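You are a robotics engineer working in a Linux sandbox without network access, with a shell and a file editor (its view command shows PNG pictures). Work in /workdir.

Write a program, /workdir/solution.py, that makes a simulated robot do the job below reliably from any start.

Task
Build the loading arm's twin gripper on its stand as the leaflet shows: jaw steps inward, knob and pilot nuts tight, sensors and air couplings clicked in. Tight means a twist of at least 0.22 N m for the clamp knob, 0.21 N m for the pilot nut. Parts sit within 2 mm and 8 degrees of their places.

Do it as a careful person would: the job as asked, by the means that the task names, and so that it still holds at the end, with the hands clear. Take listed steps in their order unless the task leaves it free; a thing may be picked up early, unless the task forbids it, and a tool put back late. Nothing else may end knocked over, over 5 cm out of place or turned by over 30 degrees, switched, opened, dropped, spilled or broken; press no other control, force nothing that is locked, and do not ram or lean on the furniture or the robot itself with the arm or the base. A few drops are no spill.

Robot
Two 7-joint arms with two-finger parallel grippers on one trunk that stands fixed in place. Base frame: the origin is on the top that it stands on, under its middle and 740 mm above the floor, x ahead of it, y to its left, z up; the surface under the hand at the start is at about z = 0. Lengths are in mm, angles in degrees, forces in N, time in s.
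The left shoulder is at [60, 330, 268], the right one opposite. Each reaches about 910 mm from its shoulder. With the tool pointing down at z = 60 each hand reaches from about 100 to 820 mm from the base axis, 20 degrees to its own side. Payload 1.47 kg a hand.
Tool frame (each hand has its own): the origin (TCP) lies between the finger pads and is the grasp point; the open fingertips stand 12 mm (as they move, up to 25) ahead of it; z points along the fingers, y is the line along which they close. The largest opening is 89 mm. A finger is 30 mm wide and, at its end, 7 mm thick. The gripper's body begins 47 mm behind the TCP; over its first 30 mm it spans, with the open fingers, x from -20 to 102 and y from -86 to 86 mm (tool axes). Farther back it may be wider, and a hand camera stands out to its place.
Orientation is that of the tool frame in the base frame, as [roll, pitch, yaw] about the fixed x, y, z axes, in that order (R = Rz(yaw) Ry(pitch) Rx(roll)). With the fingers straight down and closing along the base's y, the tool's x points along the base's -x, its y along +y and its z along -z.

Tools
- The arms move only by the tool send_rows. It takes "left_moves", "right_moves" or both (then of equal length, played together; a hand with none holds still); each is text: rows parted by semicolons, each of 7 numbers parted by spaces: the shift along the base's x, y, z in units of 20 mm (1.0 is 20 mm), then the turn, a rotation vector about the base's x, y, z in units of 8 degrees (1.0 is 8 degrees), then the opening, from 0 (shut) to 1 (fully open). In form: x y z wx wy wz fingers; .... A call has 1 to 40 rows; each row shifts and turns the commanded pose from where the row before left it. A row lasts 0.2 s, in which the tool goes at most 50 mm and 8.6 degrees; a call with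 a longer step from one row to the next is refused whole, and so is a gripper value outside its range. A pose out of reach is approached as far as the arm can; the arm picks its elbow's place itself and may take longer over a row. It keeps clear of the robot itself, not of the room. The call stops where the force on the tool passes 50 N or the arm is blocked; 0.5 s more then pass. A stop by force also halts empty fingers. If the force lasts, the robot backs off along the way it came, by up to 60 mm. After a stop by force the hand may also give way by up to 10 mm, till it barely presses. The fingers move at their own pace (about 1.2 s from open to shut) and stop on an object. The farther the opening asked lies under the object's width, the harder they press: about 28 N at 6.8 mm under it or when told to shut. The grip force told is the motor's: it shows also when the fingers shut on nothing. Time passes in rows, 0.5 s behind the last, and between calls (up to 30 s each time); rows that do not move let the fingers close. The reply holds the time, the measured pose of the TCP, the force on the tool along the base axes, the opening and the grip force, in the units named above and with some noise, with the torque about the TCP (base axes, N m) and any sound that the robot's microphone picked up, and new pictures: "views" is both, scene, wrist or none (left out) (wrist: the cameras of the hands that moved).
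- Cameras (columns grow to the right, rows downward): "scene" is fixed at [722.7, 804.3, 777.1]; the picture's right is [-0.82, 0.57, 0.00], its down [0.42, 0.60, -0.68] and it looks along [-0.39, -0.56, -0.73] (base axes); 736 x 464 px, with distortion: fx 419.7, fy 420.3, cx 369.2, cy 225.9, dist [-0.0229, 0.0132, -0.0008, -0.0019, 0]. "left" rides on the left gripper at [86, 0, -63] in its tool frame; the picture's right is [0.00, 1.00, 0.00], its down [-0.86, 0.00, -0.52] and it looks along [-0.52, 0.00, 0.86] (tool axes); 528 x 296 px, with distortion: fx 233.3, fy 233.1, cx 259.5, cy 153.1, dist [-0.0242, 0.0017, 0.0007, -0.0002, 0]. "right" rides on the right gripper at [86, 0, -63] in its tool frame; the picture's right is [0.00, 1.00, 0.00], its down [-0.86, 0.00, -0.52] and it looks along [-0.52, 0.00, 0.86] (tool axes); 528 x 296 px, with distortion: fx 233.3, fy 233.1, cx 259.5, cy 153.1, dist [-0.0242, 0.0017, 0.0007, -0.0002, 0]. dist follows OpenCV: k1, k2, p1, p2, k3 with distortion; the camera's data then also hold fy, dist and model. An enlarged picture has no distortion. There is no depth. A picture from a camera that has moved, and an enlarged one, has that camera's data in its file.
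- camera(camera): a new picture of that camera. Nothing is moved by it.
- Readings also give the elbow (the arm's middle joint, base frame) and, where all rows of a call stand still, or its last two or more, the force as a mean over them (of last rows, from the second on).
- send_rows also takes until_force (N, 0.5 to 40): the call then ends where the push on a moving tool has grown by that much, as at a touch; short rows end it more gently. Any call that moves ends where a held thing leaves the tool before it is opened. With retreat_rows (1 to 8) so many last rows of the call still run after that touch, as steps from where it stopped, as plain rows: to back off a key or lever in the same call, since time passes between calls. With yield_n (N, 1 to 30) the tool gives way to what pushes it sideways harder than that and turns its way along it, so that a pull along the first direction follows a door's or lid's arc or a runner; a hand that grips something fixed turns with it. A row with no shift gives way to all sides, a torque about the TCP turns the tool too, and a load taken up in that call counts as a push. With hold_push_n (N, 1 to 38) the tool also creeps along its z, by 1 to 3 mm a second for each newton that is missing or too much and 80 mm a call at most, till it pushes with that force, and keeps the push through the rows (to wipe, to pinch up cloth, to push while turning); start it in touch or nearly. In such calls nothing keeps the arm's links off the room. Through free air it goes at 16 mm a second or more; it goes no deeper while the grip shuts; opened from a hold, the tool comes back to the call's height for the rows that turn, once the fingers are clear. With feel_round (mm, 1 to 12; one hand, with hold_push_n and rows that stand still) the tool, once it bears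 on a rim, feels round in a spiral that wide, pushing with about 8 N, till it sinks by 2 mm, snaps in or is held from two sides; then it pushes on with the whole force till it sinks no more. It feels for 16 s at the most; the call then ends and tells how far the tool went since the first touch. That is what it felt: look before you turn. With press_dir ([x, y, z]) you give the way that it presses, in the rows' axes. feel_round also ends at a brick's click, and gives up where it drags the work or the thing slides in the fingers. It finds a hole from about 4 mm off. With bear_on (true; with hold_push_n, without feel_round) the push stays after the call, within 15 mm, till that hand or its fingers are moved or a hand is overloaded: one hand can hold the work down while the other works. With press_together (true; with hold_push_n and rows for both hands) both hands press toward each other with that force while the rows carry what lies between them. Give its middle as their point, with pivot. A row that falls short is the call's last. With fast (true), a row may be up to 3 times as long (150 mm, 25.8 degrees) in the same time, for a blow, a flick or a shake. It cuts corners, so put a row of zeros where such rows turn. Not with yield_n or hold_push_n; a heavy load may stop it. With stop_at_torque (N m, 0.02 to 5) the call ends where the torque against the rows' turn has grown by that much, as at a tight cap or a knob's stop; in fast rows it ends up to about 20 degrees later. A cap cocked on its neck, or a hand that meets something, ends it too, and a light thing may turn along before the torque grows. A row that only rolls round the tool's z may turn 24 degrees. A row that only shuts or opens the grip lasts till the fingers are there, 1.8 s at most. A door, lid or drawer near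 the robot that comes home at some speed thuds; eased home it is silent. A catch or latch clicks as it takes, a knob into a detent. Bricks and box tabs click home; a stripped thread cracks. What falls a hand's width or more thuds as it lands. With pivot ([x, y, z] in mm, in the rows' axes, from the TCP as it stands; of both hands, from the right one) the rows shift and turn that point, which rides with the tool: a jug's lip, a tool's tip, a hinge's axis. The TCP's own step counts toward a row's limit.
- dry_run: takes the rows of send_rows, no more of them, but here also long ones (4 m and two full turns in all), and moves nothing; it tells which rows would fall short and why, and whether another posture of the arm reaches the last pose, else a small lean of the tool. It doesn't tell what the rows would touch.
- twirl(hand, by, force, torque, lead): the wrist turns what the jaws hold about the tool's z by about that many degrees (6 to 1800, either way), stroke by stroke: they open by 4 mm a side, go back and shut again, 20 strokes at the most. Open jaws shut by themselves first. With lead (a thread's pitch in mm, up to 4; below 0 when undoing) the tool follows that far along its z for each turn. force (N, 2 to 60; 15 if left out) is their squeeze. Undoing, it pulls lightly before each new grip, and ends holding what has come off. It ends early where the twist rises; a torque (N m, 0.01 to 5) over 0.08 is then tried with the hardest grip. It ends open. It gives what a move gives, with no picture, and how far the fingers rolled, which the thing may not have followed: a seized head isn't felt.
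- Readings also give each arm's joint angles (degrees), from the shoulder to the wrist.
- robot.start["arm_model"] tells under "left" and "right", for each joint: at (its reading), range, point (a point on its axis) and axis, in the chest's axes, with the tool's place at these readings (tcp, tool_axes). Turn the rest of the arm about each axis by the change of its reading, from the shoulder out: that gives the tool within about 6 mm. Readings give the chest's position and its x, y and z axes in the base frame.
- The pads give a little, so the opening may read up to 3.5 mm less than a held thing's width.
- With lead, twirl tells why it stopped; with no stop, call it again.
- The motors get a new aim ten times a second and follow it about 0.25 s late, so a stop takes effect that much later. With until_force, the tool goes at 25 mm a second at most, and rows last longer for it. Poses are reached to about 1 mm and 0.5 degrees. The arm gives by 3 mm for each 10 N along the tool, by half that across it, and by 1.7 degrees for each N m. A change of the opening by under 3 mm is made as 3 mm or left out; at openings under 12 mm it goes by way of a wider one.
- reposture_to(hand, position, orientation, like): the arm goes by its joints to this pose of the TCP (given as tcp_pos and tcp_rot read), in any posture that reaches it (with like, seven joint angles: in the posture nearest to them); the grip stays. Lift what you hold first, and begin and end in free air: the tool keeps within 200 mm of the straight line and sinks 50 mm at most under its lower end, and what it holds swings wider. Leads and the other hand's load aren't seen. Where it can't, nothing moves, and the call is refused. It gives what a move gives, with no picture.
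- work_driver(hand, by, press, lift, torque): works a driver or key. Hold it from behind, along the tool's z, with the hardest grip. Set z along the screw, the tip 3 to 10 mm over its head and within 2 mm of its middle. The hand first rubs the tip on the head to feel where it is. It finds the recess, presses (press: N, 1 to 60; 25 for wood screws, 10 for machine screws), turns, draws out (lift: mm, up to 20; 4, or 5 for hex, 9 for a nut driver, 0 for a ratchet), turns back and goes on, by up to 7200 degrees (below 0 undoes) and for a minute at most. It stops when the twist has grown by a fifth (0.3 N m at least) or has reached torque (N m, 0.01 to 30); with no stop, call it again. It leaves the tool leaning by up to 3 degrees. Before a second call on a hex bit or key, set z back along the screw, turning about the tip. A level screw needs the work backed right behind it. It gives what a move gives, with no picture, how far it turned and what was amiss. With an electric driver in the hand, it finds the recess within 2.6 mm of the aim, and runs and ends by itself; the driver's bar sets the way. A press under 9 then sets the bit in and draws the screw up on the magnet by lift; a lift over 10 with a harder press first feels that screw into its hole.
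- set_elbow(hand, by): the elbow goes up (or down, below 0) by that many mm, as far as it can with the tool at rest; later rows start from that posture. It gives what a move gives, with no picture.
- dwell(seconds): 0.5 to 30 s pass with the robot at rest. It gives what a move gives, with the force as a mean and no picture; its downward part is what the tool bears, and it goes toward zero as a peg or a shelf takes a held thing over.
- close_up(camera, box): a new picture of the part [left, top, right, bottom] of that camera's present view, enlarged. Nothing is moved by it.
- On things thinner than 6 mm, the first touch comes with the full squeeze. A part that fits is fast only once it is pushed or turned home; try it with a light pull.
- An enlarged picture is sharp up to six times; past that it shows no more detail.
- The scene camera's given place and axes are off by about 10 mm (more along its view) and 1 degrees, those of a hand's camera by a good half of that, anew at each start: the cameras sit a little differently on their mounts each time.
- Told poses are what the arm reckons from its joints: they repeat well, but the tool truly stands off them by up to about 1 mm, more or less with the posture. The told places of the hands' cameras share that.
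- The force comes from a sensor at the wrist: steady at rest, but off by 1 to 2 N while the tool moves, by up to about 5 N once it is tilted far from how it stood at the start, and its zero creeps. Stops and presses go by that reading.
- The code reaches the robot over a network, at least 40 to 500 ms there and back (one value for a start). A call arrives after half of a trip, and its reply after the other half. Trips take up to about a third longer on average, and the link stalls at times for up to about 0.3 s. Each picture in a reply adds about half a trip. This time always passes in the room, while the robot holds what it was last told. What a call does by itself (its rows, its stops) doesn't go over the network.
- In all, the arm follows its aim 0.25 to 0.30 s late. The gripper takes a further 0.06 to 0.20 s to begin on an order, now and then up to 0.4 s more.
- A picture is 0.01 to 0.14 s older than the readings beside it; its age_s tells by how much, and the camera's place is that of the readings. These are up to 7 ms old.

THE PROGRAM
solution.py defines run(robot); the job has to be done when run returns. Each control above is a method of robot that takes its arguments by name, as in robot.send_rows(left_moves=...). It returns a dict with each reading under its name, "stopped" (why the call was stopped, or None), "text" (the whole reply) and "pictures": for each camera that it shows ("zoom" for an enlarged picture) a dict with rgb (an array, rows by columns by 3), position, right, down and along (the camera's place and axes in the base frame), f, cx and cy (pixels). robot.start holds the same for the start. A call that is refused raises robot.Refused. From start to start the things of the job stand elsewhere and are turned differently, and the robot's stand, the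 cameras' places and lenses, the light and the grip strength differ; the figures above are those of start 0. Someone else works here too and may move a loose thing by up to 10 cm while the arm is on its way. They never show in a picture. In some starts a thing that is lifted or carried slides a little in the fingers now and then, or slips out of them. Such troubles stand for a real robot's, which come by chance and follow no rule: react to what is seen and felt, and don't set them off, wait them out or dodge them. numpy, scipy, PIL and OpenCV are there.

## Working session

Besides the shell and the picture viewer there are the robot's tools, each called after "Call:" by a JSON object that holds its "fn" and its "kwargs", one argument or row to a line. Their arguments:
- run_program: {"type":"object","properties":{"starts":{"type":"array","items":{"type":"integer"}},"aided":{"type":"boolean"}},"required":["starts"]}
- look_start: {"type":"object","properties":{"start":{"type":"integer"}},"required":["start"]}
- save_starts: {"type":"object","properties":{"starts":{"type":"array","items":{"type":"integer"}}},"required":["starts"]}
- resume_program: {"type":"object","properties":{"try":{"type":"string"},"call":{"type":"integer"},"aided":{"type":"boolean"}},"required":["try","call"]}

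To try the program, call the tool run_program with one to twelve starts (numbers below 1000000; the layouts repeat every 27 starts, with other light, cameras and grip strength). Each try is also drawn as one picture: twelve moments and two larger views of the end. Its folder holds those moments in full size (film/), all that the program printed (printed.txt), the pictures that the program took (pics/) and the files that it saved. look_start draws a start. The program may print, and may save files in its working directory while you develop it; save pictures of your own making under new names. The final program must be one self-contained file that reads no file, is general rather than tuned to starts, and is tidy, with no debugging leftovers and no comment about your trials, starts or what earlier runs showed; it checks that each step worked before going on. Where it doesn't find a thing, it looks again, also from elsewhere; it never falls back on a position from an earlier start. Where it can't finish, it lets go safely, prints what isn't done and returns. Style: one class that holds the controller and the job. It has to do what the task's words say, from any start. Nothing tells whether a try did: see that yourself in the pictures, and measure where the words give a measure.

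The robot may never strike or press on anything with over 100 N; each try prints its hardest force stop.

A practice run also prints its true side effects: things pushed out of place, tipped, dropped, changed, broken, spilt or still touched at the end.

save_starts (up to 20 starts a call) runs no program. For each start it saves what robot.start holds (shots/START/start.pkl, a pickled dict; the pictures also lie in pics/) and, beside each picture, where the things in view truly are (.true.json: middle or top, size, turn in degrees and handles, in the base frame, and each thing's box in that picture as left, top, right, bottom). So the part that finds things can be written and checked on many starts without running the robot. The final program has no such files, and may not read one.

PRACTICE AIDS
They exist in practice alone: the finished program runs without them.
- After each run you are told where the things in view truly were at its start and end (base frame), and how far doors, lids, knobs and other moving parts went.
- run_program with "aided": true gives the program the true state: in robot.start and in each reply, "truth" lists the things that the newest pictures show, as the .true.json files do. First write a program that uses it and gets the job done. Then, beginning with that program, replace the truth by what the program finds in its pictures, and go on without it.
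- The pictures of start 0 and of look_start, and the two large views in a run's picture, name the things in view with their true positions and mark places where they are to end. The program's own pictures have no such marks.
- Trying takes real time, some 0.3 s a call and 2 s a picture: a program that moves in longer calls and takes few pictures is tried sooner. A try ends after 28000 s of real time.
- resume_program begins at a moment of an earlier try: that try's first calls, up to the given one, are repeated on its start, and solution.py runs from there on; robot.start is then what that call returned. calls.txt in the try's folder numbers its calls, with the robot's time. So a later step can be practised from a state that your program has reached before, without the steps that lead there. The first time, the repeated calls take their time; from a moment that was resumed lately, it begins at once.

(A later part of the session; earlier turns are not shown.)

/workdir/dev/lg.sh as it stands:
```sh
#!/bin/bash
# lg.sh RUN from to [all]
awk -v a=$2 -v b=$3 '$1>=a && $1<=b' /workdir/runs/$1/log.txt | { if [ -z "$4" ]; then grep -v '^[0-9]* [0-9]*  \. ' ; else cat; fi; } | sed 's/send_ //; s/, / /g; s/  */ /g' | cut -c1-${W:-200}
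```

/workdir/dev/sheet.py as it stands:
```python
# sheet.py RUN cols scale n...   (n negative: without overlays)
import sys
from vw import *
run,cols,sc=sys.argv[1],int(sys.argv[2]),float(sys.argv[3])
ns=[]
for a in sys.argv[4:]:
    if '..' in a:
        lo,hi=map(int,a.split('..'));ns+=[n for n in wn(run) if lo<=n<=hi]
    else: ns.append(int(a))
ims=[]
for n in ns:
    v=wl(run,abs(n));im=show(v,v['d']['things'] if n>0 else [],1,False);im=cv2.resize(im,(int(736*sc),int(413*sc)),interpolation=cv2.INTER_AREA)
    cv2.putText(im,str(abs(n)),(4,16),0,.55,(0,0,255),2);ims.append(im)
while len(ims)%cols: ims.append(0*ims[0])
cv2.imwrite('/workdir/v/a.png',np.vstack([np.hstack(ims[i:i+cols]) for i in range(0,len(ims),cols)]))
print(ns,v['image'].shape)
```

```bash
cd /workdir; W=200 dev/lg.sh 022_start123 270 330 all | cut -c1-170 | head -70
```

```text
270 778 . 9 [ 284.7 -513.1 108.3] F [0.8 0.0 -0.8] w 11.9 J3 -7 J7 -40 E15 
272 783 . 18 [ 337.2 -370.1 124.6] F [1.0 -0.2 -0.7] w 11.5 J3 1 J7 -66 E3 
273 788 . 18 [ 316.1 -240.5 138.5] F [1.0 0.2 -0.6] w 11.5 J3 6 J7 -89 E17 
274 788 HELD [-0.4 -0. -0.2] [ 0. 0. -0.] 0.69
274 788 STAND [ 1.06 -0.19 0.64] 0.01
275 791 . 3 [ 316.9 -239.7 122. ] F [0.6 0.0 -0.5] w 11.5 J3 6 J7 -88 E16 
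275 791 SEAT [ 317.1 -239.9 105.8] lean 0
276 792 . 3 [ 317.5 -239.6 120.5] F [0.5 0.1 -0.6] w 11.5 J3 6 J7 -88 E16 
277 794 . 10 {'until_force': 10} [ 318.2 -239.5 115.7] F [0.9 0.0 0.1] w 11.5 J3 6 J7 -89 E14 ['stopped in row 6 (right hand): force']
278 796 . 3 [ 316.8 -240.2 118.6] F [0.2 -0.4 -0.7] w 11.5 J3 6 J7 -89 E15 
279 798 . 9 {'until_force': 10} [ 317.2 -239.9 111.7] F [0.1 0.0 -1.2] w 11.9 J3 6 J7 -89 E15 ['stopped in row 6 (right hand): force']
280 799 . 3 [ 317.6 -241.1 115.3] F [-2.1 0.2 -1.5] w 11.9 J3 5 J7 -89 E14 
281 801 . 7 {'until_force': 10} [ 317.4 -240.5 111.9] F [-1.3 0.1 -1.0] w 11.9 J3 5 J7 -89 E13 ['stopped in row 4 (right hand): force']
282 802 . 3 [ 317.2 -239.4 114.2] F [-2.7 -1.9 -0.8] w 11.9 J3 6 J7 -88 E15 
283 804 . 7 {'until_force': 10} [ 317.3 -239.1 112.9] F [-2.4 -1.3 1.1] w 11.9 J3 6 J7 -88 E15 ['stopped in row 4 (right hand): force']
284 806 . 3 [ 317.2 -239.2 115.2] F [-1.9 -0.5 -1.5] w 11.9 J3 6 J7 -88 E15 
285 807 . 7 {'until_force': 10} [ 317.5 -239.9 112.3] F [-3.0 -2.0 1.2] w 11.9 J3 5 J7 -88 E14 ['stopped in row 4 (right hand): force']
286 809 . 3 [ 317.9 -240.9 114. ] F [-3.7 -0.7 -1.7] w 11.9 J3 5 J7 -88 E14 
287 810 . 7 {'until_force': 10} [ 317.8 -240.6 111.5] F [-3.2 -1.4 0.0] w 11.9 J3 5 J7 -89 E13 ['stopped in row 4 (right hand): force']
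288 812 . 3 [ 317.5 -238.5 114.1] F [-2.8 -1.7 -1.5] w 11.9 J3 6 J7 -88 E14 
289 813 . 7 {'until_force': 10} [ 317.5 -238.6 113.6] F [-3.6 -2.3 1.5] w 11.9 J3 5 J7 -88 E14 ['stopped in row 3 (right hand): force']
290 815 . 3 [ 318.2 -240.2 115. ] F [-3.9 0.0 -1.6] w 11.9 J3 5 J7 -88 E13 
291 816 . 7 {'until_force': 10} [ 317.9 -240.6 111.2] F [-2.2 -0.8 -1.2] w 11.9 J3 5 J7 -88 E13 ['stopped in row 4 (right hand): force']
292 818 . 3 [ 318. -239.2 114.1] F [-2.6 -1.3 -1.5] w 11.9 J3 5 J7 -88 E14 
293 820 . 7 {'until_force': 10} [ 317.5 -239.4 113.1] F [-2.9 -1.6 -0.5] w 11.9 J3 5 J7 -88 E13 ['stopped in row 4 (right hand): force']
294 821 . 3 [ 317.6 -239.1 114.3] F [-3.4 -1.2 -2.0] w 11.9 J3 5 J7 -88 E13 
295 823 . 7 {'until_force': 10} [ 317.5 -239.1 112.7] F [-4.1 -2.3 1.3] w 11.9 J3 5 J7 -88 E14 ['stopped in row 4 (right hand): force']
296 824 . 3 [ 318.3 -241.2 114.2] F [-4.7 0.1 -0.9] w 11.9 J3 5 J7 -88 E13 
297 826 . 7 {'until_force': 10} [ 318.5 -241. 112.2] F [-3.1 -0.6 0.2] w 11.9 J3 5 J7 -89 E12 ['stopped in row 4 (right hand): force']
298 827 . 3 [ 317.8 -238.4 114.3] F [-2.6 -1.6 -1.6] w 11.9 J3 5 J7 -87 E14 
299 829 . 7 {'until_force': 10} [ 317.3 -238.3 113.4] F [-3.7 -1.6 1.4] w 11.9 J3 5 J7 -87 E14 ['stopped in row 4 (right hand): force']
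299 829 PRINT Setback: the jaw does not go home.
300 831 . 5 [ 319. -238.1 165.4] F [0.4 0.1 -0.7] w 11.9 J3 4 J7 -87 E15 
302 836 . 18 [ 337.9 -386.1 134.7] F [0.5 0.0 -0.9] w 11.9 J3 -2 J7 -61 E5 
303 840 . 18 [ 285.9 -512.2 107.5] F [0.7 0.1 -0.7] w 11.9 J3 -9 J7 -38 E19 
304 843 . 11 {'until_force': 9} [ 285.8 -512.6 53.4] F [0.7 0.5 -0.9] w 11.9 J3 -11 J7 -39 E13 
305 847 . 14 {'until_force': 4} [ 285.7 -512.8 39.8] F [0.9 0.2 -0.1] w 11.9 J3 -11 J7 -40 E10 ['stopped in row 14 (right hand): force']
306 849 . 1 [ 285.7 -512.7 39.7] F [0.8 0.3 -0.2] w 22.0 J3 -11 J7 -40 E10 
307 851 . 6 [ 285.7 -512.3 101.6] F [0.5 0.4 -0.6] w 22.0 J3 -10 J7 -38 E20 
307 851 STEP 8 jaw real 1607 cpu 141
309 855 . 13 [ 285.9 -512.8 102.7] F [0.7 0.1 -0.4] w 88.9 J3 6 J7 47 E13 
310 859 . 13 [ 285.3 -512.2 103.5] F [0.3 -0.1 -0.1] w 88.9 J3 23 J7 125 E51 
311 859 INSPECT jaw[ 120 -225 14] y-131 t0 e0.00 c0.00 <T 1 t0> -> jaw[ 121 -224 14] y-131 t0 e0.75 c0.95 <T 1 t0>
311 859 GRASP right jaw direct cost 27 lean 0 open 22 w12 [ 287.1 -512.6 40.9]
312 862 . 5 [ 287.3 -512. 95.1] F [0.8 0.5 0.1] w 22.3 J3 24 J7 126 E48 
313 865 . 11 {'until_force': 7} [ 286.9 -512.5 40.9] F [0.6 0.3 0.0] w 22.3 J3 27 J7 129 E26 
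314 866 . 1 [ 287.3 -512.7 41.2] F [0.7 0.2 0.1] w 11.5 J3 27 J7 129 E27 
315 870 . 9 [ 287. -512.7 109.5] F [0.6 0.3 -1.0] w 11.5 J3 23 J7 126 E51 
317 874 . 18 [ 337.9 -369.4 125.5] F [0.5 0.2 -0.6] w 11.5 J3 27 J7 99 E74 
318 876 . set_e 1 {'by': 250} [ 338. -369.6 125.3] F [0.7 0.2 -0.8] w 11.5 J3 20 J7 104 E52 ['right OOR: row 1']
319 881 . 18 [ 316.4 -240.2 139. ] F [0.5 0.5 -0.6] w 11.5 J3 24 J7 80 E73 
320 881 HELD [-0.3 -0. -0.1] [ 0. 0. -0.] 0.55
320 881 STAND [0.31 0.14 0.78] 0.02
321 883 . 2 [ 316.1 -240.4 124.6] F [0.8 0.1 -0.5] w 11.5 J3 24 J7 80 E69 
321 883 SEAT [ 316.5 -240.3 107.5] lean 0
322 885 . 3 [ 316.6 -240.4 122.8] F [0.6 0.3 -0.8] w 11.5 J3 24 J7 80 E68 
323 887 . 10 {'until_force': 10} [ 317. -240. 107.4] F [0.3 0.4 0.0] w 11.5 J3 26 J7 80 E65 ['stopped in row 10 (right hand): force']
324 889 . 1 [ 316.9 -240. 107.3] F [0.6 0.4 -0.4] w 21.6 J3 25 J7 80 E65 
325 890 . 4 [ 316.2 -239.9 149.6] F [0.9 0.5 -0.3] w 21.6 J3 23 J7 80 E76 
326 890 STAND [0.36 0.38 0.94] 0.02
326 890 CHECK jaw 0
326 890 STEP 9 jaw real 1657 cpu 144
328 896 . 12 [ 711.3 -359.7 102.9] F [1.0 -0.1 0.0] w 88.9 J3 16 J7 66 E31 
329 896 INSPECT jaw[299 181 14] y-17 t0 e0.81 c0.89 <T 1 t0> -> jaw[299 182 14] y-17 t0 e0.77 c0.97 <T 1 t0>
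329 896 GRASP right jaw direct cost 23 lean 0 open 22 w12 [ 711.5 -357.8 40.9]
330 899 . 5 [ 711.6 -356.6 94.8] F [0.6 0.2 -0.5] w 21.6 J3 16 J7 67 E32 
```

```bash
cd /workdir; grep -n "rack" runs/022_start87/log.txt | cut -c1-260 | head; ./py dev/sheet.py 022_start87 2 0.9 578 620 659 699; W=200 dev/lg.sh 022_start87 699 730
```

```text
650:681 1991 SEARCH left 113 from 665 cpu 4 {'rack': 1, 'rest': 1, 'sensor': 1}
[578, 620, 659, 699] (296, 528, 3)
699 2023 INSPECT sensor[284 134 8] y-165 t93 e0.70 c0.81 <T 1 t93> -> sensor[284 134 8] y-165 t93 e0.68 c0.76 <T 1 t93>
699 2023 GRASP left sensor move cost 191 lean 3 open 18 w13 [255.1 -36.3 28. ]
714 2060 INSPECT sensor[-290 -120 8] y-104 t93 e0.00 c0.00 <T 2 t93> -> sensor[-290 -120 8] y-104 t93 e0.74 c0.85 <T 1 t93>
714 2060 GRASP left sensor direct cost 75 lean 62 open 23 w13 [500.1 537.7 26.4]
723 2093 HELD [-0.2 0. -0.1] [-0. -0. -0.] 0.57
723 2093 STAND [0.82 0.28 0.58] 0.07
724 2096 SEAT [289.6 140.9 75.1] lean 29
```

View /workdir/v/a.png

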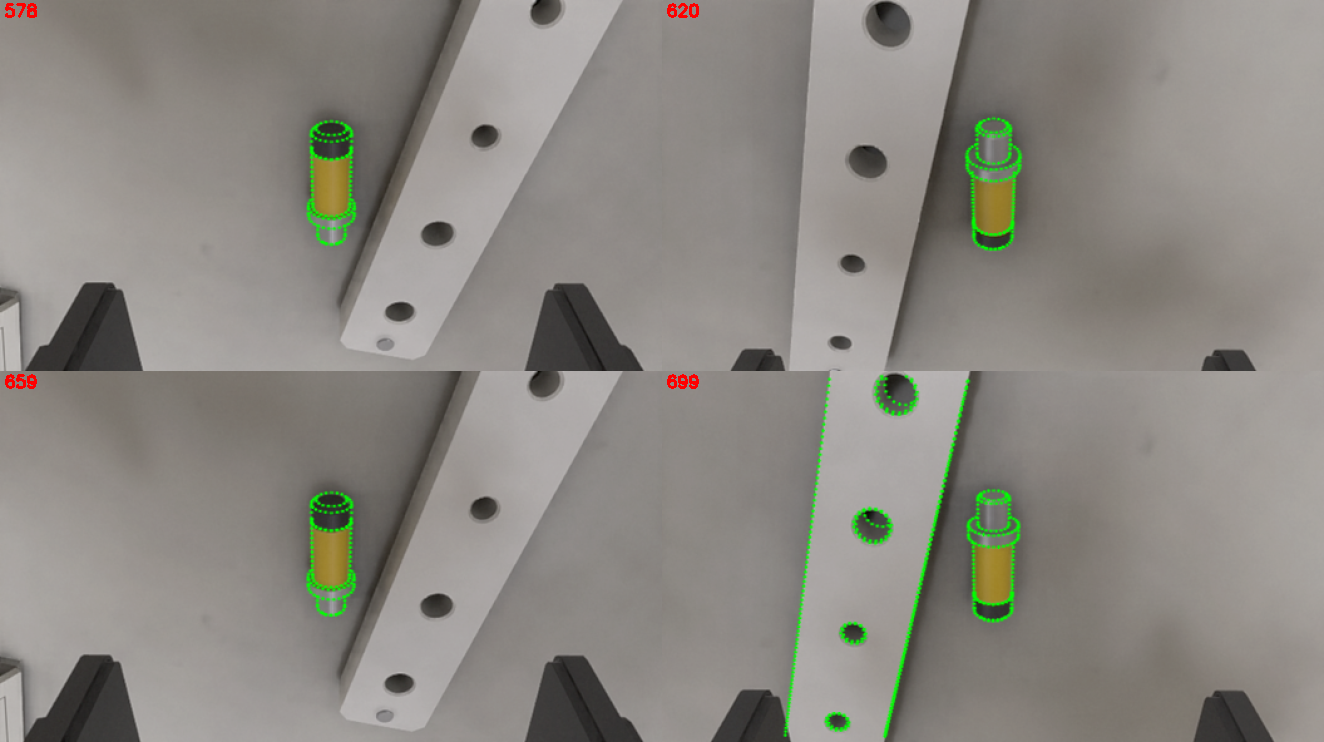

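```bash
cd /workdir; for f in runs/02[02]_start*/log.txt; do echo -n "$f "; grep -m1 "SEARCH" $f | sed 's/.*{//' ; done | cut -c1-200; grep -n "RACK_HOLES" src/*; sed -n 1,132p src/e_detect.py
```

```text
runs/020_start54/log.txt 'rack': 1, 'rest': 1, 'bar': 1, 'knob': 1, 'body': 2, 'piston': 2, 'jaw': 6, 'cover': 2, 'nut': 2, 'coupling': 2, 'sensor': 2}
runs/020_start57/log.txt 'rack': 1, 'bar': 1, 'knob': 1, 'body': 2, 'piston': 2, 'jaw': 6, 'cover': 2, 'nut': 2, 'coupling': 2, 'sensor': 2}
runs/020_start58/log.txt 'rack': 1, 'rest': 1, 'bar': 1, 'knob': 1, 'body': 2, 'piston': 2, 'jaw': 6, 'cover': 2, 'nut': 2, 'coupling': 2, 'sensor': 2}
runs/020_start59/log.txt 'bar': 1, 'knob': 1, 'body': 2, 'piston': 2, 'jaw': 6, 'cover': 2, 'nut': 2, 'coupling': 2, 'sensor': 2}
runs/020_start61/log.txt 'bar': 1, 'knob': 1, 'body': 2, 'piston': 2, 'jaw': 6, 'cover': 2, 'nut': 2, 'coupling': 2, 'sensor': 2}
runs/020_start65/log.txt 'rack': 1, 'bar': 1, 'knob': 1, 'body': 2, 'piston': 2, 'jaw': 6, 'cover': 2, 'nut': 2, 'coupling': 2, 'sensor': 2}
runs/020_start66/log.txt 'rack': 1, 'bar': 1, 'knob': 1, 'body': 2, 'piston': 2, 'jaw': 6, 'cover': 2, 'nut': 2, 'coupling': 2, 'sensor': 2}
runs/020_start68/log.txt 'rack': 1, 'bar': 1, 'knob': 1, 'body': 2, 'piston': 2, 'jaw': 6, 'cover': 2, 'nut': 2, 'coupling': 1, 'sensor': 2}
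runs/020_start69/log.txt 'rack': 1, 'bar': 1, 'knob': 1, 'body': 2, 'piston': 2, 'jaw': 6, 'cover': 3, 'nut': 2, 'coupling': 1, 'sensor': 2}
runs/020_start70/log.txt 'rack': 1, 'bar': 1, 'knob': 1, 'body': 2, 'piston': 2, 'jaw': 6, 'cover': 2, 'nut': 2, 'coupling': 2, 'sensor': 2}
runs/020_start71/log.txt 'rack': 1, 'bar': 1, 'knob': 1, 'body': 2, 'piston': 2, 'jaw': 6, 'cover': 2, 'nut': 2, 'coupling': 2, 'sensor': 2}
runs/020_start72/log.txt 'rack': 1, 'rest': 1, 'bar': 1, 'knob': 1, 'body': 2, 'piston': 2, 'jaw': 6, 'cover': 2, 'nut': 2, 'coupling': 2, 'sensor': 2}
runs/022_start100/log.txt 'rack': 1, 'bar': 1, 'knob': 1, 'body': 2, 'piston': 2, 'jaw': 6, 'cover': 2, 'nut': 2, 'coupling': 2, 'sensor': 2}
runs/022_start108/log.txt 'rack': 1, 'rest': 1, 'bar': 1, 'knob': 1, 'body': 2, 'piston': 2, 'jaw': 6, 'cover': 2, 'nut': 2, 'coupling': 2, 'sensor': 2}
runs/022_start112/log.txt 'rack': 1, 'rest': 1, 'bar': 1, 'knob': 1, 'body': 2, 'piston': 2, 'jaw': 6, 'cover': 2, 'nut': 2, 'coupling': 2, 'sensor': 2}
runs/022_start123/log.txt 'rack': 1, 'bar': 1, 'knob': 1, 'body': 2, 'piston': 2, 'jaw': 6, 'cover': 2, 'nut': 1, 'coupling': 2, 'sensor': 2}
runs/022_start126/log.txt 'rack': 1, 'rest': 1, 'bar': 1, 'knob': 1, 'body': 2, 'piston': 2, 'jaw': 6, 'cover': 2, 'nut': 2, 'coupling': 2, 'sensor': 2}
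runs/022_start82/log.txt 'rack': 1, 'bar': 1, 'knob': 1, 'body': 2, 'piston': 2, 'jaw': 6, 'cover': 2, 'nut': 2, 'coupling': 2, 'sensor': 2}
runs/022_start83/log.txt 'rack': 1, 'bar': 1, 'knob': 2, 'body': 2, 'piston': 2, 'jaw': 6, 'cover': 2, 'nut': 2, 'coupling': 2, 'sensor': 2}
runs/022_start87/log.txt 'bar': 1, 'knob': 1, 'body': 2, 'piston': 2, 'jaw': 6, 'cover': 2, 'nut': 1, 'coupling': 2, 'sensor': 2}
runs/022_start89/log.txt 'rack': 1, 'rest': 1, 'bar': 1, 'knob': 1, 'body': 2, 'piston': 2, 'jaw': 6, 'cover': 2, 'nut': 1, 'coupling': 2, 'sensor': 2}
runs/022_start90/log.txt 'rack': 1, 'bar': 1, 'knob': 1, 'body': 2, 'piston': 2, 'jaw': 6, 'cover': 2, 'nut': 2, 'coupling': 1, 'sensor': 2}
runs/022_start91/log.txt 'rack': 1, 'bar': 1, 'knob': 1, 'body': 2, 'piston': 2, 'jaw': 6, 'cover': 2, 'nut': 2, 'coupling': 2, 'sensor': 2}
runs/022_start94/log.txt 'rack': 1, 'bar': 1, 'knob': 1, 'body': 2, 'piston': 2, 'jaw': 6, 'cover': 2, 'nut': 2, 'coupling': 2, 'sensor': 2}
src/b_models.py:9:RACK_HOLES = {'sensor': (-60.0, -20.0), 'coupling': (20.0, 60.0)}
src/b_models.py:50:             for kind, radius in (('sensor', 5.2), ('coupling', 3.65)) for x in RACK_HOLES[kind]]
# ---------------------------------------------------------------- finding things

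EDGE_TURNS = 8
BORDER = 150
CLEAR_FIT = 0.55            # the share of a model's edges that leaves no doubt about a part
PERCENT = 100               # the maps of evidence are kept as small whole numbers
MAIN_COLOUR = {'knob': 'black', 'body': 'grey', 'piston': 'yellow', 'jaw': 'black', 'cover': 'red', 'nut': 'grey',
               'coupling': 'yellow', 'sensor': 'yellow'}


def ramp(value, low, high):
    return np.clip((value - low) / (high - low), 0, 1)


def blurred(image, sigma):
    return cv2.GaussianBlur(image, (0, 0), sigma)


def colours_in(image, likely):
    """How much each pixel differs from the bench, and how well it suits each of the colours."""
    red, green, blue = np.log(image + 6).transpose(2, 0, 1)
    tone = np.dstack([(red + green + blue) / 3, blurred(red - green, 0.8), blurred(green - blue, 0.8)])
    plain = (np.abs(tone[..., 1] - 0.05) < 0.15) & (np.abs(tone[..., 2] - 0.1) < 0.2)
    sample = tone[plain & likely] if (plain & likely).sum() > 300 else tone.reshape(-1, 3)
    bench = np.median(sample[sample[:, 0] > np.percentile(sample[:, 0], 75) - 0.4], axis=0)
    small, local = tone[::3, ::3] - bench, np.zeros(3, np.float32)
    for limits, sigma in (((0.5, 0.04, 0.045), 9), ((0.2, 0.025, 0.03), 5), ((0.12, 0.02, 0.025), 4)):
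        bare = np.float32(np.exp(-(((small - local) / limits) ** 4).sum(2, keepdims=True)))
        local = np.float32((blurred(small * bare, sigma) + 0.01 * local) / (blurred(bare, sigma)[..., None] + 0.01))
    light, warm, sand = (tone - bench - cv2.resize(local, tone.shape[1::-1])).transpose(2, 0, 1)
    odd = np.maximum.reduce([ramp(-light, 0.18, 0.42), ramp(light, 0.08, 0.2), ramp(-warm - sand, 0.025, 0.065),
                             ramp(np.hypot(warm, sand), 0.08, 0.16)])
    hues = {'yellow': ramp(sand, 0.2, 0.5) * ramp(sand - warm, 0.1, 0.3),
            'red': ramp(warm, 0.2, 0.5) * ramp(warm - sand, 0.1, 0.3),
            'blue': ramp(-warm - sand, 0.35, 0.6) * ramp(-sand, 0.12, 0.3),
            'green': ramp(-warm, 0.1, 0.22) * ramp(sand - warm, 0.05, 0.2),
            'wood': ramp(np.minimum(warm, sand), 0.08, 0.18) * ramp(np.abs(sand - warm), 0.3, 0.2)}
    dull = odd * (1 - np.maximum.reduce(list(hues.values())))
    hues.update(black=dull * ramp(-light, 0.25, 0.75), grey=dull * ramp(light, -1.25, -0.7),
                white=dull * ramp(light, -0.45, -0.05))
    return odd, hues


def edge_maps(image, grain):
    """How clear an edge each pixel shows, for each direction of the edge's normal."""
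    dx, dy = (cv2.Sobel(image, -1, *order, ksize=1) for order in ((1, 0), (0, 1)))
    xx, yy, xy = (dx * dx).sum(2), (dy * dy).sum(2), (dx * dy).sum(2)
    contrast = (xx + yy) / (0.1 * image.mean(2) + 2 * grain) ** 2
    angle = np.arange(EDGE_TURNS)[:, None, None] * 2 * np.pi / EDGE_TURNS
    agreement = (np.cos(angle) * (xx - yy) + np.sin(angle) * 2 * xy) / (xx + yy + 1e-6)
    return contrast / (contrast + 1) * np.maximum(agreement, 0) ** 2


def with_colours(view, point=None, boxes=NOTHING):
    """A copy of a view at about a pixel per mm at a point, or at the bench, with maps of its colours."""
    if point is None:
        point = on_plane(view, np.array(view['image'].shape[1::-1]) / 2, 0)
    shrink = min(1.0, 1.3 * np.linalg.norm(point - view['pose'][:3, 3]) / view['f'])
    image = cv2.resize(view['image'], None, fx=shrink, fy=shrink, interpolation=cv2.INTER_AREA)
    view = dict(view, image=image, f=view['f'] * shrink, centre=(view['centre'] + 0.5) * shrink - 0.5, full=view)
    grid = np.dstack(np.meshgrid(*(np.arange(4, size, 8) for size in image.shape[1::-1])))
    points = on_plane(view, grid.reshape(-1, 2), 0)
    likely = ~hidden_by(np.vstack([boxes, view['fingers']]), points, view['pose'][:3, 3])
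    likely = cv2.resize(np.uint8(likely.reshape(grid.shape[:2])), image.shape[1::-1]) > 0
    view['odd'], view['hues'] = colours_in(image, likely)
    return view


def with_evidence(view, point=None, boxes=NOTHING):
    """A view with its colours and with maps of what speaks for each colour and each direction of edge."""
    view = with_colours(view, point, boxes)
    maps = [1.3 * view['hues'][colour] + 0.7 * view['odd'] - 1 for colour in COLOURS]
    maps[COLOURS.index('grey')] += 0.6 * (1 - view['odd'])      # bright metal may mirror the bench
    maps = np.int8(np.round(PERCENT * np.array([*maps, *(edge_maps(view['image'], view['grain']) - 0.3)], np.float32)))
    return dict(view, maps=np.pad(maps, ((0, 0), (BORDER, BORDER), (BORDER, BORDER))))


def painted(view, solids, pose, stride=1):
    """The pixels that a model covers in a view, and the numbers of their colours."""
    to_camera = inverse(view['pose']) @ pose
    level = inverse(to_camera)[2, 3]
    solids = sorted((s for s in solids if s['colour']), key=lambda s: -abs(level - (s['low'][2] + s['high'][2]) / 2))
    clouds = [np.clip(pixels(view, place(to_camera @ s['pose'], s['corners'])), -900, 1500) / stride for s in solids]
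    origin = np.floor(np.vstack(clouds).min(0))
    labels = np.zeros(np.int32(np.vstack(clouds).max(0) - origin + 2)[::-1] * 2, np.uint8)
    for solid, cloud in zip(solids, clouds):
        cv2.fillConvexPoly(labels, cv2.convexHull(np.int32((cloud - origin) * 16)),
                           COLOURS.index(solid['colour']) + 1, shift=3)
    y, x = np.nonzero(labels[::2, ::2])
    return np.int32(np.c_[x, y] + origin) * stride, labels[2 * y, 2 * x].astype(int) - 1


def in_picture(view, spots, margin=0):
    return ((spots >= margin) & (spots < np.array(view['image'].shape[1::-1]) - margin)).all(-1)


def cover_of(view, solids, pose):
    """Which pixels of a view a model covers or touches."""
    mask = np.zeros(view['image'].shape[:2], np.uint8)
    spots = painted(view, solids, pose)[0]
    mask[tuple(spots[in_picture(view, spots)].T[::-1])] = 1
    return cv2.dilate(mask, np.ones((5, 5))) > 0


def edge_layers(view, to_camera, points, directions):
    """The numbers of the maps that hold the evidence for a model's edge points."""
    dx, dy = (pixels(view, place(to_camera, points + 0.1 * directions)) - pixels(view, place(to_camera, points))).T
    return len(COLOURS) + np.int32(np.round((np.arctan2(dy, dx) / np.pi + 0.5) * EDGE_TURNS)) % EDGE_TURNS


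def best_shift(view, solids, pose, reach, with_edges, blockers=NOTHING):
    """The evidence for a model, in mm squared, and the shift in pixels at which it is greatest."""
    scale = view['f'] / np.linalg.norm(pose[:3, 3] - view['pose'][:3, 3])
    stride = 2 if len(solids) < 14 and solids[0]['high'][0] < 20 else 3
    spots, layers = painted(view, solids, pose, stride)
    weights = np.full(len(spots), (stride / scale) ** 2)
    if with_edges:
        to_camera = inverse(view['pose']) @ pose
        points, directions = seen_edges(view, solids, pose, view['pose'], blockers)
        spots = np.vstack([spots, np.int32(np.round(pixels(view, place(to_camera, points))))])
        layers = np.r_[layers, edge_layers(view, to_camera, points, directions)]
        weights = np.r_[weights, np.full(len(points), 12.0)]
    keep = in_picture(view, spots, -20)
    steps = np.arange(0, min(reach * scale, BORDER - 22) + 1, 1 if with_edges else 2).astype(int)
    shifts = np.dstack(np.meshgrid(*[np.r_[-steps[:0:-1], steps]] * 2)).reshape(-1, 2)
    _, height, width = view['maps'].shape
    starts = (layers[keep] * height + spots[keep, 1] + BORDER) * width + spots[keep, 0] + BORDER
    evidence = np.concatenate([np.float32(weights[keep]) @ view['maps'].take(starts[:, None] + batch)
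                               for batch in np.array_split(shifts @ [1, width], len(shifts) // 500 + 1)])
    return evidence.max() / PERCENT, shifts[evidence.argmax()]
```

```bash
cd /workdir; sed -n 148,362p src/e_detect.py
```

```text
def colour_match(view, kind, pose):
    spots, layers = painted(view, MODELS[kind], pose)
    keep = in_picture(view, spots)
    total = view['maps'][layers[keep], spots[keep, 1] + BORDER, spots[keep, 0] + BORDER].sum(dtype=float)
    return total / max(keep.sum(), 1) / PERCENT


def examined(views, kind, pose, boxes, free=(3, 3, 0, 0, 0, 10)):
    """A loose part fitted to views from a pose near its own, with how well it suits."""
    pose, edges = fit_pose([view['full'] for view in views], MODELS[kind], pose, free,
                           [2.5, 2, 1.5, 1.2, 1, 0.7], boxes)
    evidence = np.mean([best_shift(view, MODELS[kind], pose, 1, True, view['fingers'])[0] for view in views])
    return dict(thing_at(kind, pose), edges=edges, shown=shown_share(views[0], kind, pose, boxes),
                colour=np.mean([colour_match(view, kind, pose) for view in views]),
                evidence=evidence * edges ** 0.5 * (1 if lies_as_usual(kind, pose) else 0.85),
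                range=np.linalg.norm(pose[:3, 3] - views[0]['pose'][:3, 3]))


def convincing(thing, expected=False):
    """Whether a fit shows a real part; where one is expected, it may be as pale as the bench."""
    colour = thing['colour'] + 0.4 * expected
    return thing['edges'] > 0.33 and colour > 0.3 and thing['edges'] + colour / 2 > 0.7


def plausible(view, tries, boxes):
    """The real parts that some tried poses lead to, the best first."""
    found = [examined([view], kind, pose, boxes) for _, pose, kind in tries]
    return sorted((thing for thing in found if convincing(thing) and not overlaps(thing, boxes)),
                  key=lambda thing: -thing['evidence'])


def part_at(view, pixel, kinds, boxes):
    """The loose part that explains the picture round a pixel best, or None."""
    spot = on_plane(view, pixel, 12) * [1, 1, 0]
    rough = []
    for kind in kinds:
        reach = 30 if kind == 'body' else 16
        tries = [(*slid(view, kind, rested(kind, rotation, spot), reach, False), kind) for rotation in attitudes(kind)]
        tries.sort(key=lambda entry: -entry[0])
        rough += tries[:8] + [entry for entry in tries[8:] if lies_as_usual(kind, entry[1])][:8]
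    most = max(entry[0] for entry in rough)
    closer = [(*slid(view, kind, pose, 5, True), kind) for evidence, pose, kind in rough if evidence > 0.3 * most]
    closer.sort(key=lambda entry: -entry[0] * (1 if lies_as_usual(entry[2], entry[1]) else 0.85))
    found = plausible(view, closer[:5], boxes)
    if found and found[0]['kind'] == 'jaw' and found[0]['edges'] < CLEAR_FIT:
        # Seen end on, a jaw has much the same outline whichever way it points.
        spot = middle_of(found[0]) * [1, 1, 0]
        tries = [(*slid(view, 'jaw', rested('jaw', turn(yaw * UP), spot), 14, True), 'jaw') for yaw in range(0, 360, 6)]
        found += plausible(view, sorted(tries, key=lambda entry: -entry[0])[:3], boxes)
    return max(found, key=lambda thing: thing['evidence'], default=None)


def overlaps(thing, boxes):
    return (distances(boxes, place(thing['pose'], filling(thing['kind']))) < 0).any(0).mean() > 0.15


def accounted_for(view, marks, boxes, on_bench):
    """Which of the marked pixels show the fingers, bounding shapes or something off the bench."""
    y, x = np.nonzero(marks[::3, ::3] > 0.2)
    points = on_plane(view, 3 * np.c_[x, y], 1)
    covered = np.zeros(marks[::3, ::3].shape, bool)
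    covered[y, x] = hidden_by(grown(np.vstack([boxes, view['fingers']]), 2.5), points, view['pose'][:3, 3])
    covered[y, x] |= ~on_bench(points)
    return np.kron(covered, np.ones((3, 3), bool))[:marks.shape[0], :marks.shape[1]]


def kinds_at(view, pixel, scale):
    """The kinds of part that the colours round a pixel leave possible."""
    x, y = np.int32(pixel)
    reach = int(14 * scale)
    area = {colour: hue[max(y - reach, 0):y + reach, max(x - reach, 0):x + reach].sum() / scale ** 2
            for colour, hue in view['hues'].items()}
    needs = {'cover': area['red'] > 120, 'piston': area['yellow'] > 120, 'sensor': area['yellow'] > 50,
             'coupling': area['yellow'] > 15 and area['white'] + area['blue'] > 10,
             'jaw': area['black'] > 70, 'knob': area['black'] > 250,
             'nut': area['grey'] > 150, 'body': area['grey'] > 300}
    return [kind for kind, possible in needs.items() if possible]


def parts_in(view, sought, boxes, known, on_bench):
    """The loose parts of the kinds sought that lie on the bench in a view, besides those that are known."""
    eye, hues = view['pose'][:3, 3], view['hues']
    left = np.float32(view['odd'] * (1 - np.maximum.reduce([hues['blue'], hues['green'], hues['wood']])))
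    scale = view['f'] / np.linalg.norm(on_plane(view, np.array(left.shape[::-1]) / 2, 10) - eye)
    found = []
    for thing in known:
        left[cover_of(view, MODELS[thing['kind']], thing['pose'])] = 0
    left[accounted_for(view, left, boxes, on_bench)] = 0
    surround = blurred(np.float32(view['odd']), 30 * scale)
    for _ in range(24):
        bulk = blurred(left, 4 * scale) * (surround < 0.85)
        y, x = np.unravel_index(bulk.argmax(), bulk.shape)
        if bulk[y, x] < 0.42:
            break
        others = np.vstack([boxes] + [thing['boxes'] for thing in known + found])
        kinds = [kind for kind in kinds_at(view, (x, y), scale) if kind in sought]
        thing = part_at(view, (x, y), kinds, others) if kinds else None
        if thing:
            found.append(thing)
            left[cover_of(view, MODELS[thing['kind']], thing['pose'])] = 0
        cv2.circle(left, (int(x), int(y)), int((6 if thing else 14) * scale), 0, -1)
    return found


def without(view, kind, boxes, on_bench):
    """A copy of a view in which known shapes of a like colour speak neither for nor against a kind of part."""
    colour = MAIN_COLOUR[kind]
    alike = [colour, 'black', {'black': 'grey', 'grey': 'white'}.get(colour, colour)]
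    known = accounted_for(view, view['hues'][colour], boxes[np.isin(boxes[:, 16], list(map(COLOURS.index, alike)))],
                          on_bench)
    maps = view['maps'].copy()
    maps[COLOURS.index(colour), np.pad(known, BORDER)] = 0
    return dict(view, maps=maps, strange=np.float32(view['hues'][colour] * ~known), hues=None, odd=None)


def shows(view, points, boxes):
    local = place(inverse(view['pose']), points)
    shown = in_picture(view, pixels(view, local), 6) & (local[:, 2] > 20)
    shown[shown] = ~hidden_by(np.vstack([boxes, view['fingers']]), points[shown], view['pose'][:3, 3])
    return shown


def strange_points(views, boxes):
    """Points just over the bench or a thing on it where views agree on an unexplained patch, the likeliest first."""
    bulks, points = [blurred(view['strange'], 4) for view in views], [np.zeros((0, 3))]
    for view, bulk in zip(views, bulks):
        y, x = np.nonzero((bulk == cv2.dilate(bulk, np.ones((15, 15)))) & (bulk > 0.2))
        rays = on_plane(view, np.c_[x, y][np.argsort(-bulk[y, x])[:40]], np.arange(8, 115, 5)[:, None, None])
        rays = rays.reshape(-1, 3)
        room = np.minimum(distances(boxes, rays).min(0), rays[:, 2])
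        points.append(rays[(room > 0) & (room < 16) & shows(view, rays, boxes)])
    points = np.vstack(points)
    total, count = np.zeros(len(points)), np.full(len(points), 0.5)
    for view, bulk in zip(views, bulks):
        shown = shows(view, points, boxes)
        total[shown] += bulk[tuple(np.int32(pixels(view, place(inverse(view['pose']), points[shown]))).T[::-1])]
        count += shown
    score = total / count
    while score.max(initial=0) > 0.15:
        best = points[score.argmax()]
        score[np.linalg.norm(points - best, axis=1) < 25] = 0
        yield best


def centred(views, kind, poses, count, reach, with_edges):
    """The best of some poses, each shifted to where several views agree that it suits."""
    found = []
    for pose in poses:
        middle, slopes, misses, total = place(pose, MIDDLES[kind]), [0.1 * np.eye(3)], [np.zeros(3)], 0
        for view in views:
            evidence, shift = best_shift(view, MODELS[kind], pose, reach, with_edges, view['fingers'])
            local = place(inverse(view['pose']), middle)
            slopes.append(np.c_[np.eye(2), -local[:2] / local[2]] @ view['pose'][:3, :3].T)
            misses.append(shift * local[2] / view['f'])
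            total += evidence
        found.append((total, frame(*np.linalg.lstsq(np.vstack(slopes), np.concatenate(misses), rcond=None)[0]) @ pose))
    return [pose for _, pose in sorted(found, key=lambda entry: -entry[0])[:count]]


def part_round(views, kind, point, boxes):
    """The part that lies round a point, flat on the bench or in any other way, from several views; or None."""
    by_eye = {tuple(view['pose'][:3, 3] // 20): view for view in views if shows(view, point[None], boxes)[0]}
    views = sorted(by_eye.values(), key=lambda view: np.linalg.norm(view['pose'][:3, 3] - point))[:3]
    best = functools.partial(centred, views, kind)

    def about(point, rotations):
        return [pose_of(point - rotation @ MIDDLES[kind], rotation) for rotation in rotations]

    if not views:
        return None
    pale = MAIN_COLOUR[kind] == 'grey'
    point = place(best(about(point, attitudes(kind)[::5]), 1, 14, pale)[0], MIDDLES[kind])
    found = [examined(views, kind, rested(kind, pose[:3, :3], place(pose, MIDDLES[kind]) * [1, 1, 0]), boxes)
             for way in RESTING[kind]
             for pose in best(best(about(point, attitudes(kind, way)), 8, 7, pale), 2, 3, True)]
    for pose in best(best(about(point, all_attitudes(kind)), 60, 7, kind == 'nut'), 6, 3, True):
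        for _ in range(2):
            thing = examined(views, kind, pose, boxes, (3, 3, 3, 10, 10, 10))
            pose = thing['pose']
        if place(pose, CORNERS[kind])[:, 2].min() > -3:
            found.append(dict(thing, evidence=0.85 * thing['evidence']))
    found = [thing for thing in found if convincing(thing, expected=thing['edges'] > 0.44)]
    return max((thing for thing in found if not overlaps(thing, boxes)), key=lambda fit: fit['evidence'], default=None)


def rough_poses(views, kind, colour, boxes=NOTHING, least=0.3):
    """The places where a big thing's footprint covers much of its colour in plan, the best first."""
    cell, solids = 5.0, [solid for solid in MODELS[kind] if solid['colour'] == colour]
    x, y = np.meshgrid(np.arange(-100, 1000, cell), np.arange(-800, 800, cell), indexing='ij')
    plan = np.stack([x, y, np.full(x.shape, solids[0]['high'][2])], -1)
    total, count = np.zeros(x.shape, np.float32), np.zeros(x.shape, np.float32)
    for view in (with_colours(view, boxes=boxes) for view in views):
        local = place(inverse(view['pose']), plan)
        spots = np.float32(pixels(view, local))
        hue = cv2.remap(np.float32(view['hues'][colour]), spots[..., 0], spots[..., 1], cv2.INTER_LINEAR)
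        shown = in_picture(view, spots) & (local[..., 2] > 20)
        marked = shown & (hue > 0.2)
        shown[marked] = ~hidden_by(np.vstack([boxes, view['fingers']]), plan[marked], view['pose'][:3, 3])
        total, count = total + hue * shown, count + shown
    steps, yaws = np.arange(-38, 39) * cell, np.arange(-180, 0, 3.0)
    patch = np.stack([*np.meshgrid(steps, steps, indexing='ij'), np.full((77, 77), 3.0)], -1).reshape(-1, 3)
    scores = []
    for yaw in yaws:
        away = distances(bounds(solids, frame(yaw=yaw)), patch).min(0).reshape(77, 77)
        mask = np.float32((away <= 0) - 0.6 * ((away > 4) & (away < 24))) / (away <= 0).sum()
        scores.append(cv2.filter2D(total / np.maximum(count, 1), -1, np.float32(mask), borderType=cv2.BORDER_CONSTANT))
    scores, poses = np.array(scores), []
    while len(poses) < 3 and scores.max() > least:
        k, i, j = np.unravel_index(scores.argmax(), scores.shape)
        poses.append(frame(x[i, j], y[i, j], yaw=yaws[k]))
        scores[:, np.hypot(x - x[i, j], y - y[i, j]) < 120] = 0
    return poses
```

```bash
cd /workdir; cat dev/t37.py; sed -n 1,161p src/b_models.py
```

```text
# replay of surveys
from st import *
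import lib,sys
a,b=map(int,sys.argv[2].split('/'))
runs=[r for p in sys.argv[1].split(',') for r in sorted(glob.glob('runs/%s_*'%p))][a::b]
for run in runs:
    name=run[5:];w=next((l.split() for l in open(run+'/log.txt') if ' SEARCH ' in l),None)
    if not w or not glob.glob(run+'/state*.pk'): continue
    ns=[x for x in wn(name) if int(w[6])<x<=int(w[0])];B=Fake(name,ns[0]);old=B.__dict__['things'];f=sorted(int(f.split('state')[-1][:-3]) for f in glob.glob(f'{run}/state*.pk'))[0];old=state(name,f)['things']
    B.things=[];B.kind='bar';B.built=[];t0=time.time();views=[wl(name,n) for n in ns];B.take_in_big_things(views);boxes=B.blockers()
    for v in views: B.take_in(with_evidence(v,boxes=boxes))
    def far(t,L): return all(x['kind']!=t['kind'] or np.linalg.norm(middle_of(x)-middle_of(t))>8 or abs(tilt(x['pose'])-tilt(t['pose']))>20 for x in L)
    d=lambda t:'%s%s t%d e%.2f c%.2f%s'%(t['kind'],place(inverse(B.stand),middle_of(t))[:2].round().astype(int),tilt(t['pose']),t['edges'],t.get('colour',0),'' if t['sure'] else '?')
    print(name,'%.0fs'%(time.time()-t0),{k:(sum(t['sure'] for t in B.known(k)),len(B.known(k))) for k in COUNTS if len(B.known(k))!=COUNTS[k] or not all(t['sure'] for t in B.known(k))},'NEW',[d(t) for t in B.things if far(t,old)],'GONE',[d(t) for t in old if far(t,B.things)],flush=True)
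# ---------------------------------------------------------------- the things of the job

BAR_SEAT = 28.0             # heights over the bench, on the stand
BAR_TOP = 40.0
RODS = (-85.0, 85.0)
SLOTS = (90.0, 210.0, 330.0)
SOCKET_X, SOCKET_Y = 146.0, 15.0
RACK_TOP = 15.5
RACK_HOLES = {'sensor': (-60.0, -20.0), 'coupling': (20.0, 60.0)}


def polar(radius, angle):
    return radius * np.cos(np.radians(angle)), radius * np.sin(np.radians(angle))


def stand_model():
    solids = [block(-149.6, 149.6, -47.7, 47.7, 0, 10, 'green'), post(30, 10, 27.4, 'blue'),
              post(4, 28, 56, 'grey', chamfer=1), block(-120.3, -29.9, -45.8, -34.4, 10, 10.1, 'white'),
              post(4, 28, 39, 'grey', -36, chamfer=1), post(3, 28, 39, 'grey', 36, chamfer=1)]
    for side in (frame(), frame(yaw=180)):
        solids += [block(29, 140, -8, 8, 10, 27.7, 'green', side),
                   block(106.2, 129.8, -23.8, 23.8, 10, 27.7, 'green', side)]
    return solids


def bar_model():
    solids = [block(-161.8, 161.8, -28.9, 28.9, 0, 11.9, 'blue', corner=5),
              hole(4.3, 0, 11.9), hole(4.2, 0, 11.9, -36), hole(3.2, 0, 11.9, 36)]
    for rod in RODS:
        solids.append(post(4, 11.9, 85.8, 'grey', rod, chamfer=1))
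        solids += [post(2.7, 11.9, 17.4, 'grey', rod + x, y, 0.8) for x, y in (polar(20, a) for a in SLOTS)]
    for x in (-SOCKET_X, SOCKET_X):
        solids += [post(9.6, 11.9, 12, 'yellow', x, SOCKET_Y), hole(5.25, 0, 12, x, SOCKET_Y),
                   post(9.6, 11.9, 12, 'white', x, -SOCKET_Y), hole(3.75, 0, 12, x, -SOCKET_Y)]
    return solids


def body_model():
    solids = [lathe([(29, 0), (29, 12), (29, 25.4)], 'grey')]
    land = [polar(29, a) for a in np.linspace(-47, 47, 14)] + [polar(13.2, 30.5), polar(13.2, -30.5)]
    for angle in SLOTS:
        solids += [prism(land, 25.4, 35.6, 'grey', frame(yaw=angle + 60)),
                   block(27.5, 34, -5.8, 5.8, 17.6, 25.4, 'grey', frame(yaw=angle)),
                   post(2.45, 25.4, 33.6, 'grey', *polar(18.55, angle), 0.8)]
    return solids + [hole(11, 12, 25.4, chamfer=0), hole(4.4, 0, 12)]


def rack_model():
    holes = [hole(radius, 3, RACK_TOP, x, chamfer=0.5)
             for kind, radius in (('sensor', 5.2), ('coupling', 3.65)) for x in RACK_HOLES[kind]]
    return [block(-85, 85, -18, 18, 0, RACK_TOP, 'white', corner=4)] + holes


MODELS = {
    'stand': stand_model(),
    'rack': rack_model(),
    'rest': [block(-110, -90, -38, 38, 0, 12, 'wood'), block(90, 110, -38, 38, 0, 12, 'wood'),
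             block(-90, 90, -8, 8, 0, 6, 'wood')],
    'bar': bar_model(),
    'knob': [post(10, 0, 10, 'grey'), post(17.6, 10, 32, 'black', chamfer=1), hole(4.3, 0, 32, chamfer=1.2)],
    'body': body_model(),
    'piston': [lathe([(9.8, 0), (10.4, 0.6), (10.4, 21.6), (9.8, 22.2)], 'yellow'),
               post(7.9, 22.2, 44.9, 'yellow', chamfer=0.7), hole(4.4, 0, 44.9)],
    'jaw': [block(-13, 12.9, -5.9, 5.9, 0, 9.6, 'black'), block(0.2, 12.9, -5.9, 5.9, 9.6, 17.8, 'black'),
            block(7.4, 12.9, -5.9, 5.9, 17.8, 28.8, 'black'), hole(2.75, 0, 9.6, -6.6, chamfer=0.6)],
    'cover': [post(24, 0, 4.6, 'red', chamfer=0.75), post(13, 4.6, 23.8, 'red', chamfer=0.75),
              hole(8.3, 0, 23.8)],
    'nut': [lathe([(11.7, 0), (12.5, 0.8), (12.5, 4.1)], 'grey'),
            lathe([(12.6, 4.3), (14.2, 6.1), (14.2, 19.3), (14, 20.5), (12.5, 22)], 'grey'),
            lathe([(5.7, 0), (4.3, 1.4), (4.3, 20.5), (5.8, 22)], None)],
    'coupling': [lathe([(2.7, 0), (3.4, 0.8), (3.4, 10)], 'yellow'), post(8, 10, 15, 'yellow'),
                 post(6.5, 15, 34, 'white'), post(7, 34, 38, 'blue', chamfer=0.8)],
    'sensor': [lathe([(4.1, 0), (4.9, 0.8), (4.9, 9.9)], 'grey'), post(8, 9.9, 13.9, 'grey'),
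               post(6.5, 13.9, 35.9, 'yellow'), post(6.5, 35.9, 43.7, 'black', chamfer=1.5)],
}

# How many of each loose part there are, and the ways (roll, pitch) in which it can lie, the usual one first.
COUNTS = {'knob': 1, 'body': 2, 'piston': 2, 'jaw': 6, 'cover': 2, 'nut': 2, 'coupling': 2, 'sensor': 2}
RESTING = {
    'bar': [(0, 0)],
    'knob': [(0, 0), (0, 180), (0, 90)],
    'body': [(0, 0), (0, 180), (90, 0)],
    'piston': [(0, 0), (0, 90), (0, 180)],
    'jaw': [(0, 0), (90, 0), (-90, 0), (0, 90), (0, -136.7)],
    'cover': [(0, 0), (0, 180), (0, 120)],
    'nut': [(0, 0), (0, 90), (0, 180)],
    'coupling': [(0, 93.5), (0, 180)],
    'sensor': [(0, 93), (0, 180)],
}
# Ways in which a part can be let go so that it settles on its base.
TILTED = {'jaw': [(0, 18), (0, -22), (0, -40)], 'cover': [(0, 20), (0, 40)], 'body': [(20, 0)], 'knob': [(0, 12)]}
CORNERS = {kind: np.vstack([place(solid['pose'], solid['corners']) for solid in solids if solid['colour']])
           for kind, solids in MODELS.items()}
MIDDLES = {kind: np.array([0, 0, corners[:, 2].max() / 2]) for kind, corners in CORNERS.items()}


def rested(kind, rotation, spot):
    """The pose of a thing with that rotation whose middle is over a spot, and which touches the spot's level."""
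    middle = rotation @ MIDDLES[kind]
    return pose_of([spot[0] - middle[0], spot[1] - middle[1], spot[2] - (CORNERS[kind] @ rotation[2]).min()], rotation)


def period(kind, roll, pitch):
    """The turn on the bench after which a part that lies that way looks the same."""
    return 360 if kind in ('bar', 'jaw') or (roll + pitch) % 180 else 120 if kind == 'body' else 1


@functools.lru_cache(maxsize=None)
def filling(kind):
    """Points that fill a part's material evenly."""
    axes = (np.arange(low + 1, high, 4) for low, high in zip(CORNERS[kind].min(0), CORNERS[kind].max(0)))
    points = np.array(list(itertools.product(*axes)))
    return points[within(MODELS[kind], points)]


@functools.lru_cache(maxsize=None)
def attitudes(kind, *ways):
    """The rotations of a loose part that lies in some of the ways in which it can, or in any."""
    return [frame(0, 0, 0, *way, yaw)[:3, :3]
            for way in ways or RESTING[kind] for yaw in range(0, period(kind, *way), 15)]


@functools.lru_cache(maxsize=None)
def all_attitudes(kind):
    """Rotations spread evenly over all that a part can have."""
    return [(frame(pitch=pitch, yaw=yaw) @ frame(yaw=spin))[:3, :3]
            for pitch in range(0, 181, 18)
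            for yaw in np.linspace(0, 360, max(1, round(polar(20, pitch)[1])), endpoint=False)
            for spin in range(0, period(kind, 0, 0), 20)]


def thing_at(kind, pose):
    """A thing as it is known: sure once its place is beyond doubt, studied once it has been seen from all round."""
    return dict(kind=kind, pose=pose, boxes=bounds(MODELS[kind], pose),
                sure=False, studied=False, edges=0, range=np.inf)


def middle_of(thing):
    return place(thing['pose'], MIDDLES[thing['kind']])


def upset(kind, pose):
    """By how much a part is tipped from the way in which it usually lies."""
    return abs(tilt(pose) - RESTING[kind][0][1])


def lies_as_usual(kind, pose):
    return upset(kind, pose) < 10


# The leaflet's face with its printed frames, and the room that it takes on its easel, from the middle of its foot.
FACE = frame(roll=60)
LEAFLET = ([block(-215, 215, 0, 305, -4, 0, 'white', FACE), block(58, 196, 29, 70, 0, 0.1, 'blue', FACE)]
           + [block(x, x + 103, y, y + 89, 0, 0.1, 'white', FACE) for x in (-206, -103, 0, 103) for y in (98, 187)]
           + [block(x0, x1, 9, 98, 0, 0.1, 'white', FACE) for x0, x1 in ((-206, -103), (-103, 51.5), (51.5, 206))])
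EASEL = [block(-219, 219, 0, 312, -10, 2, 'black', FACE), block(-217, 217, 0, 190, 0, 3, 'white'),
         block(-110, 110, 55, 200, 0, 90, 'white'), block(-110, 110, 110, 200, 0, 190, 'white')]

# In the stand's frame.
WALL = [block(-1500, 1500, 452, 700, -50, 1500, 'white')]
BOLTS = [post(7, 10, 16, 'black', x, y) for x in (-140, 140) for y in (-36, 36)]
```

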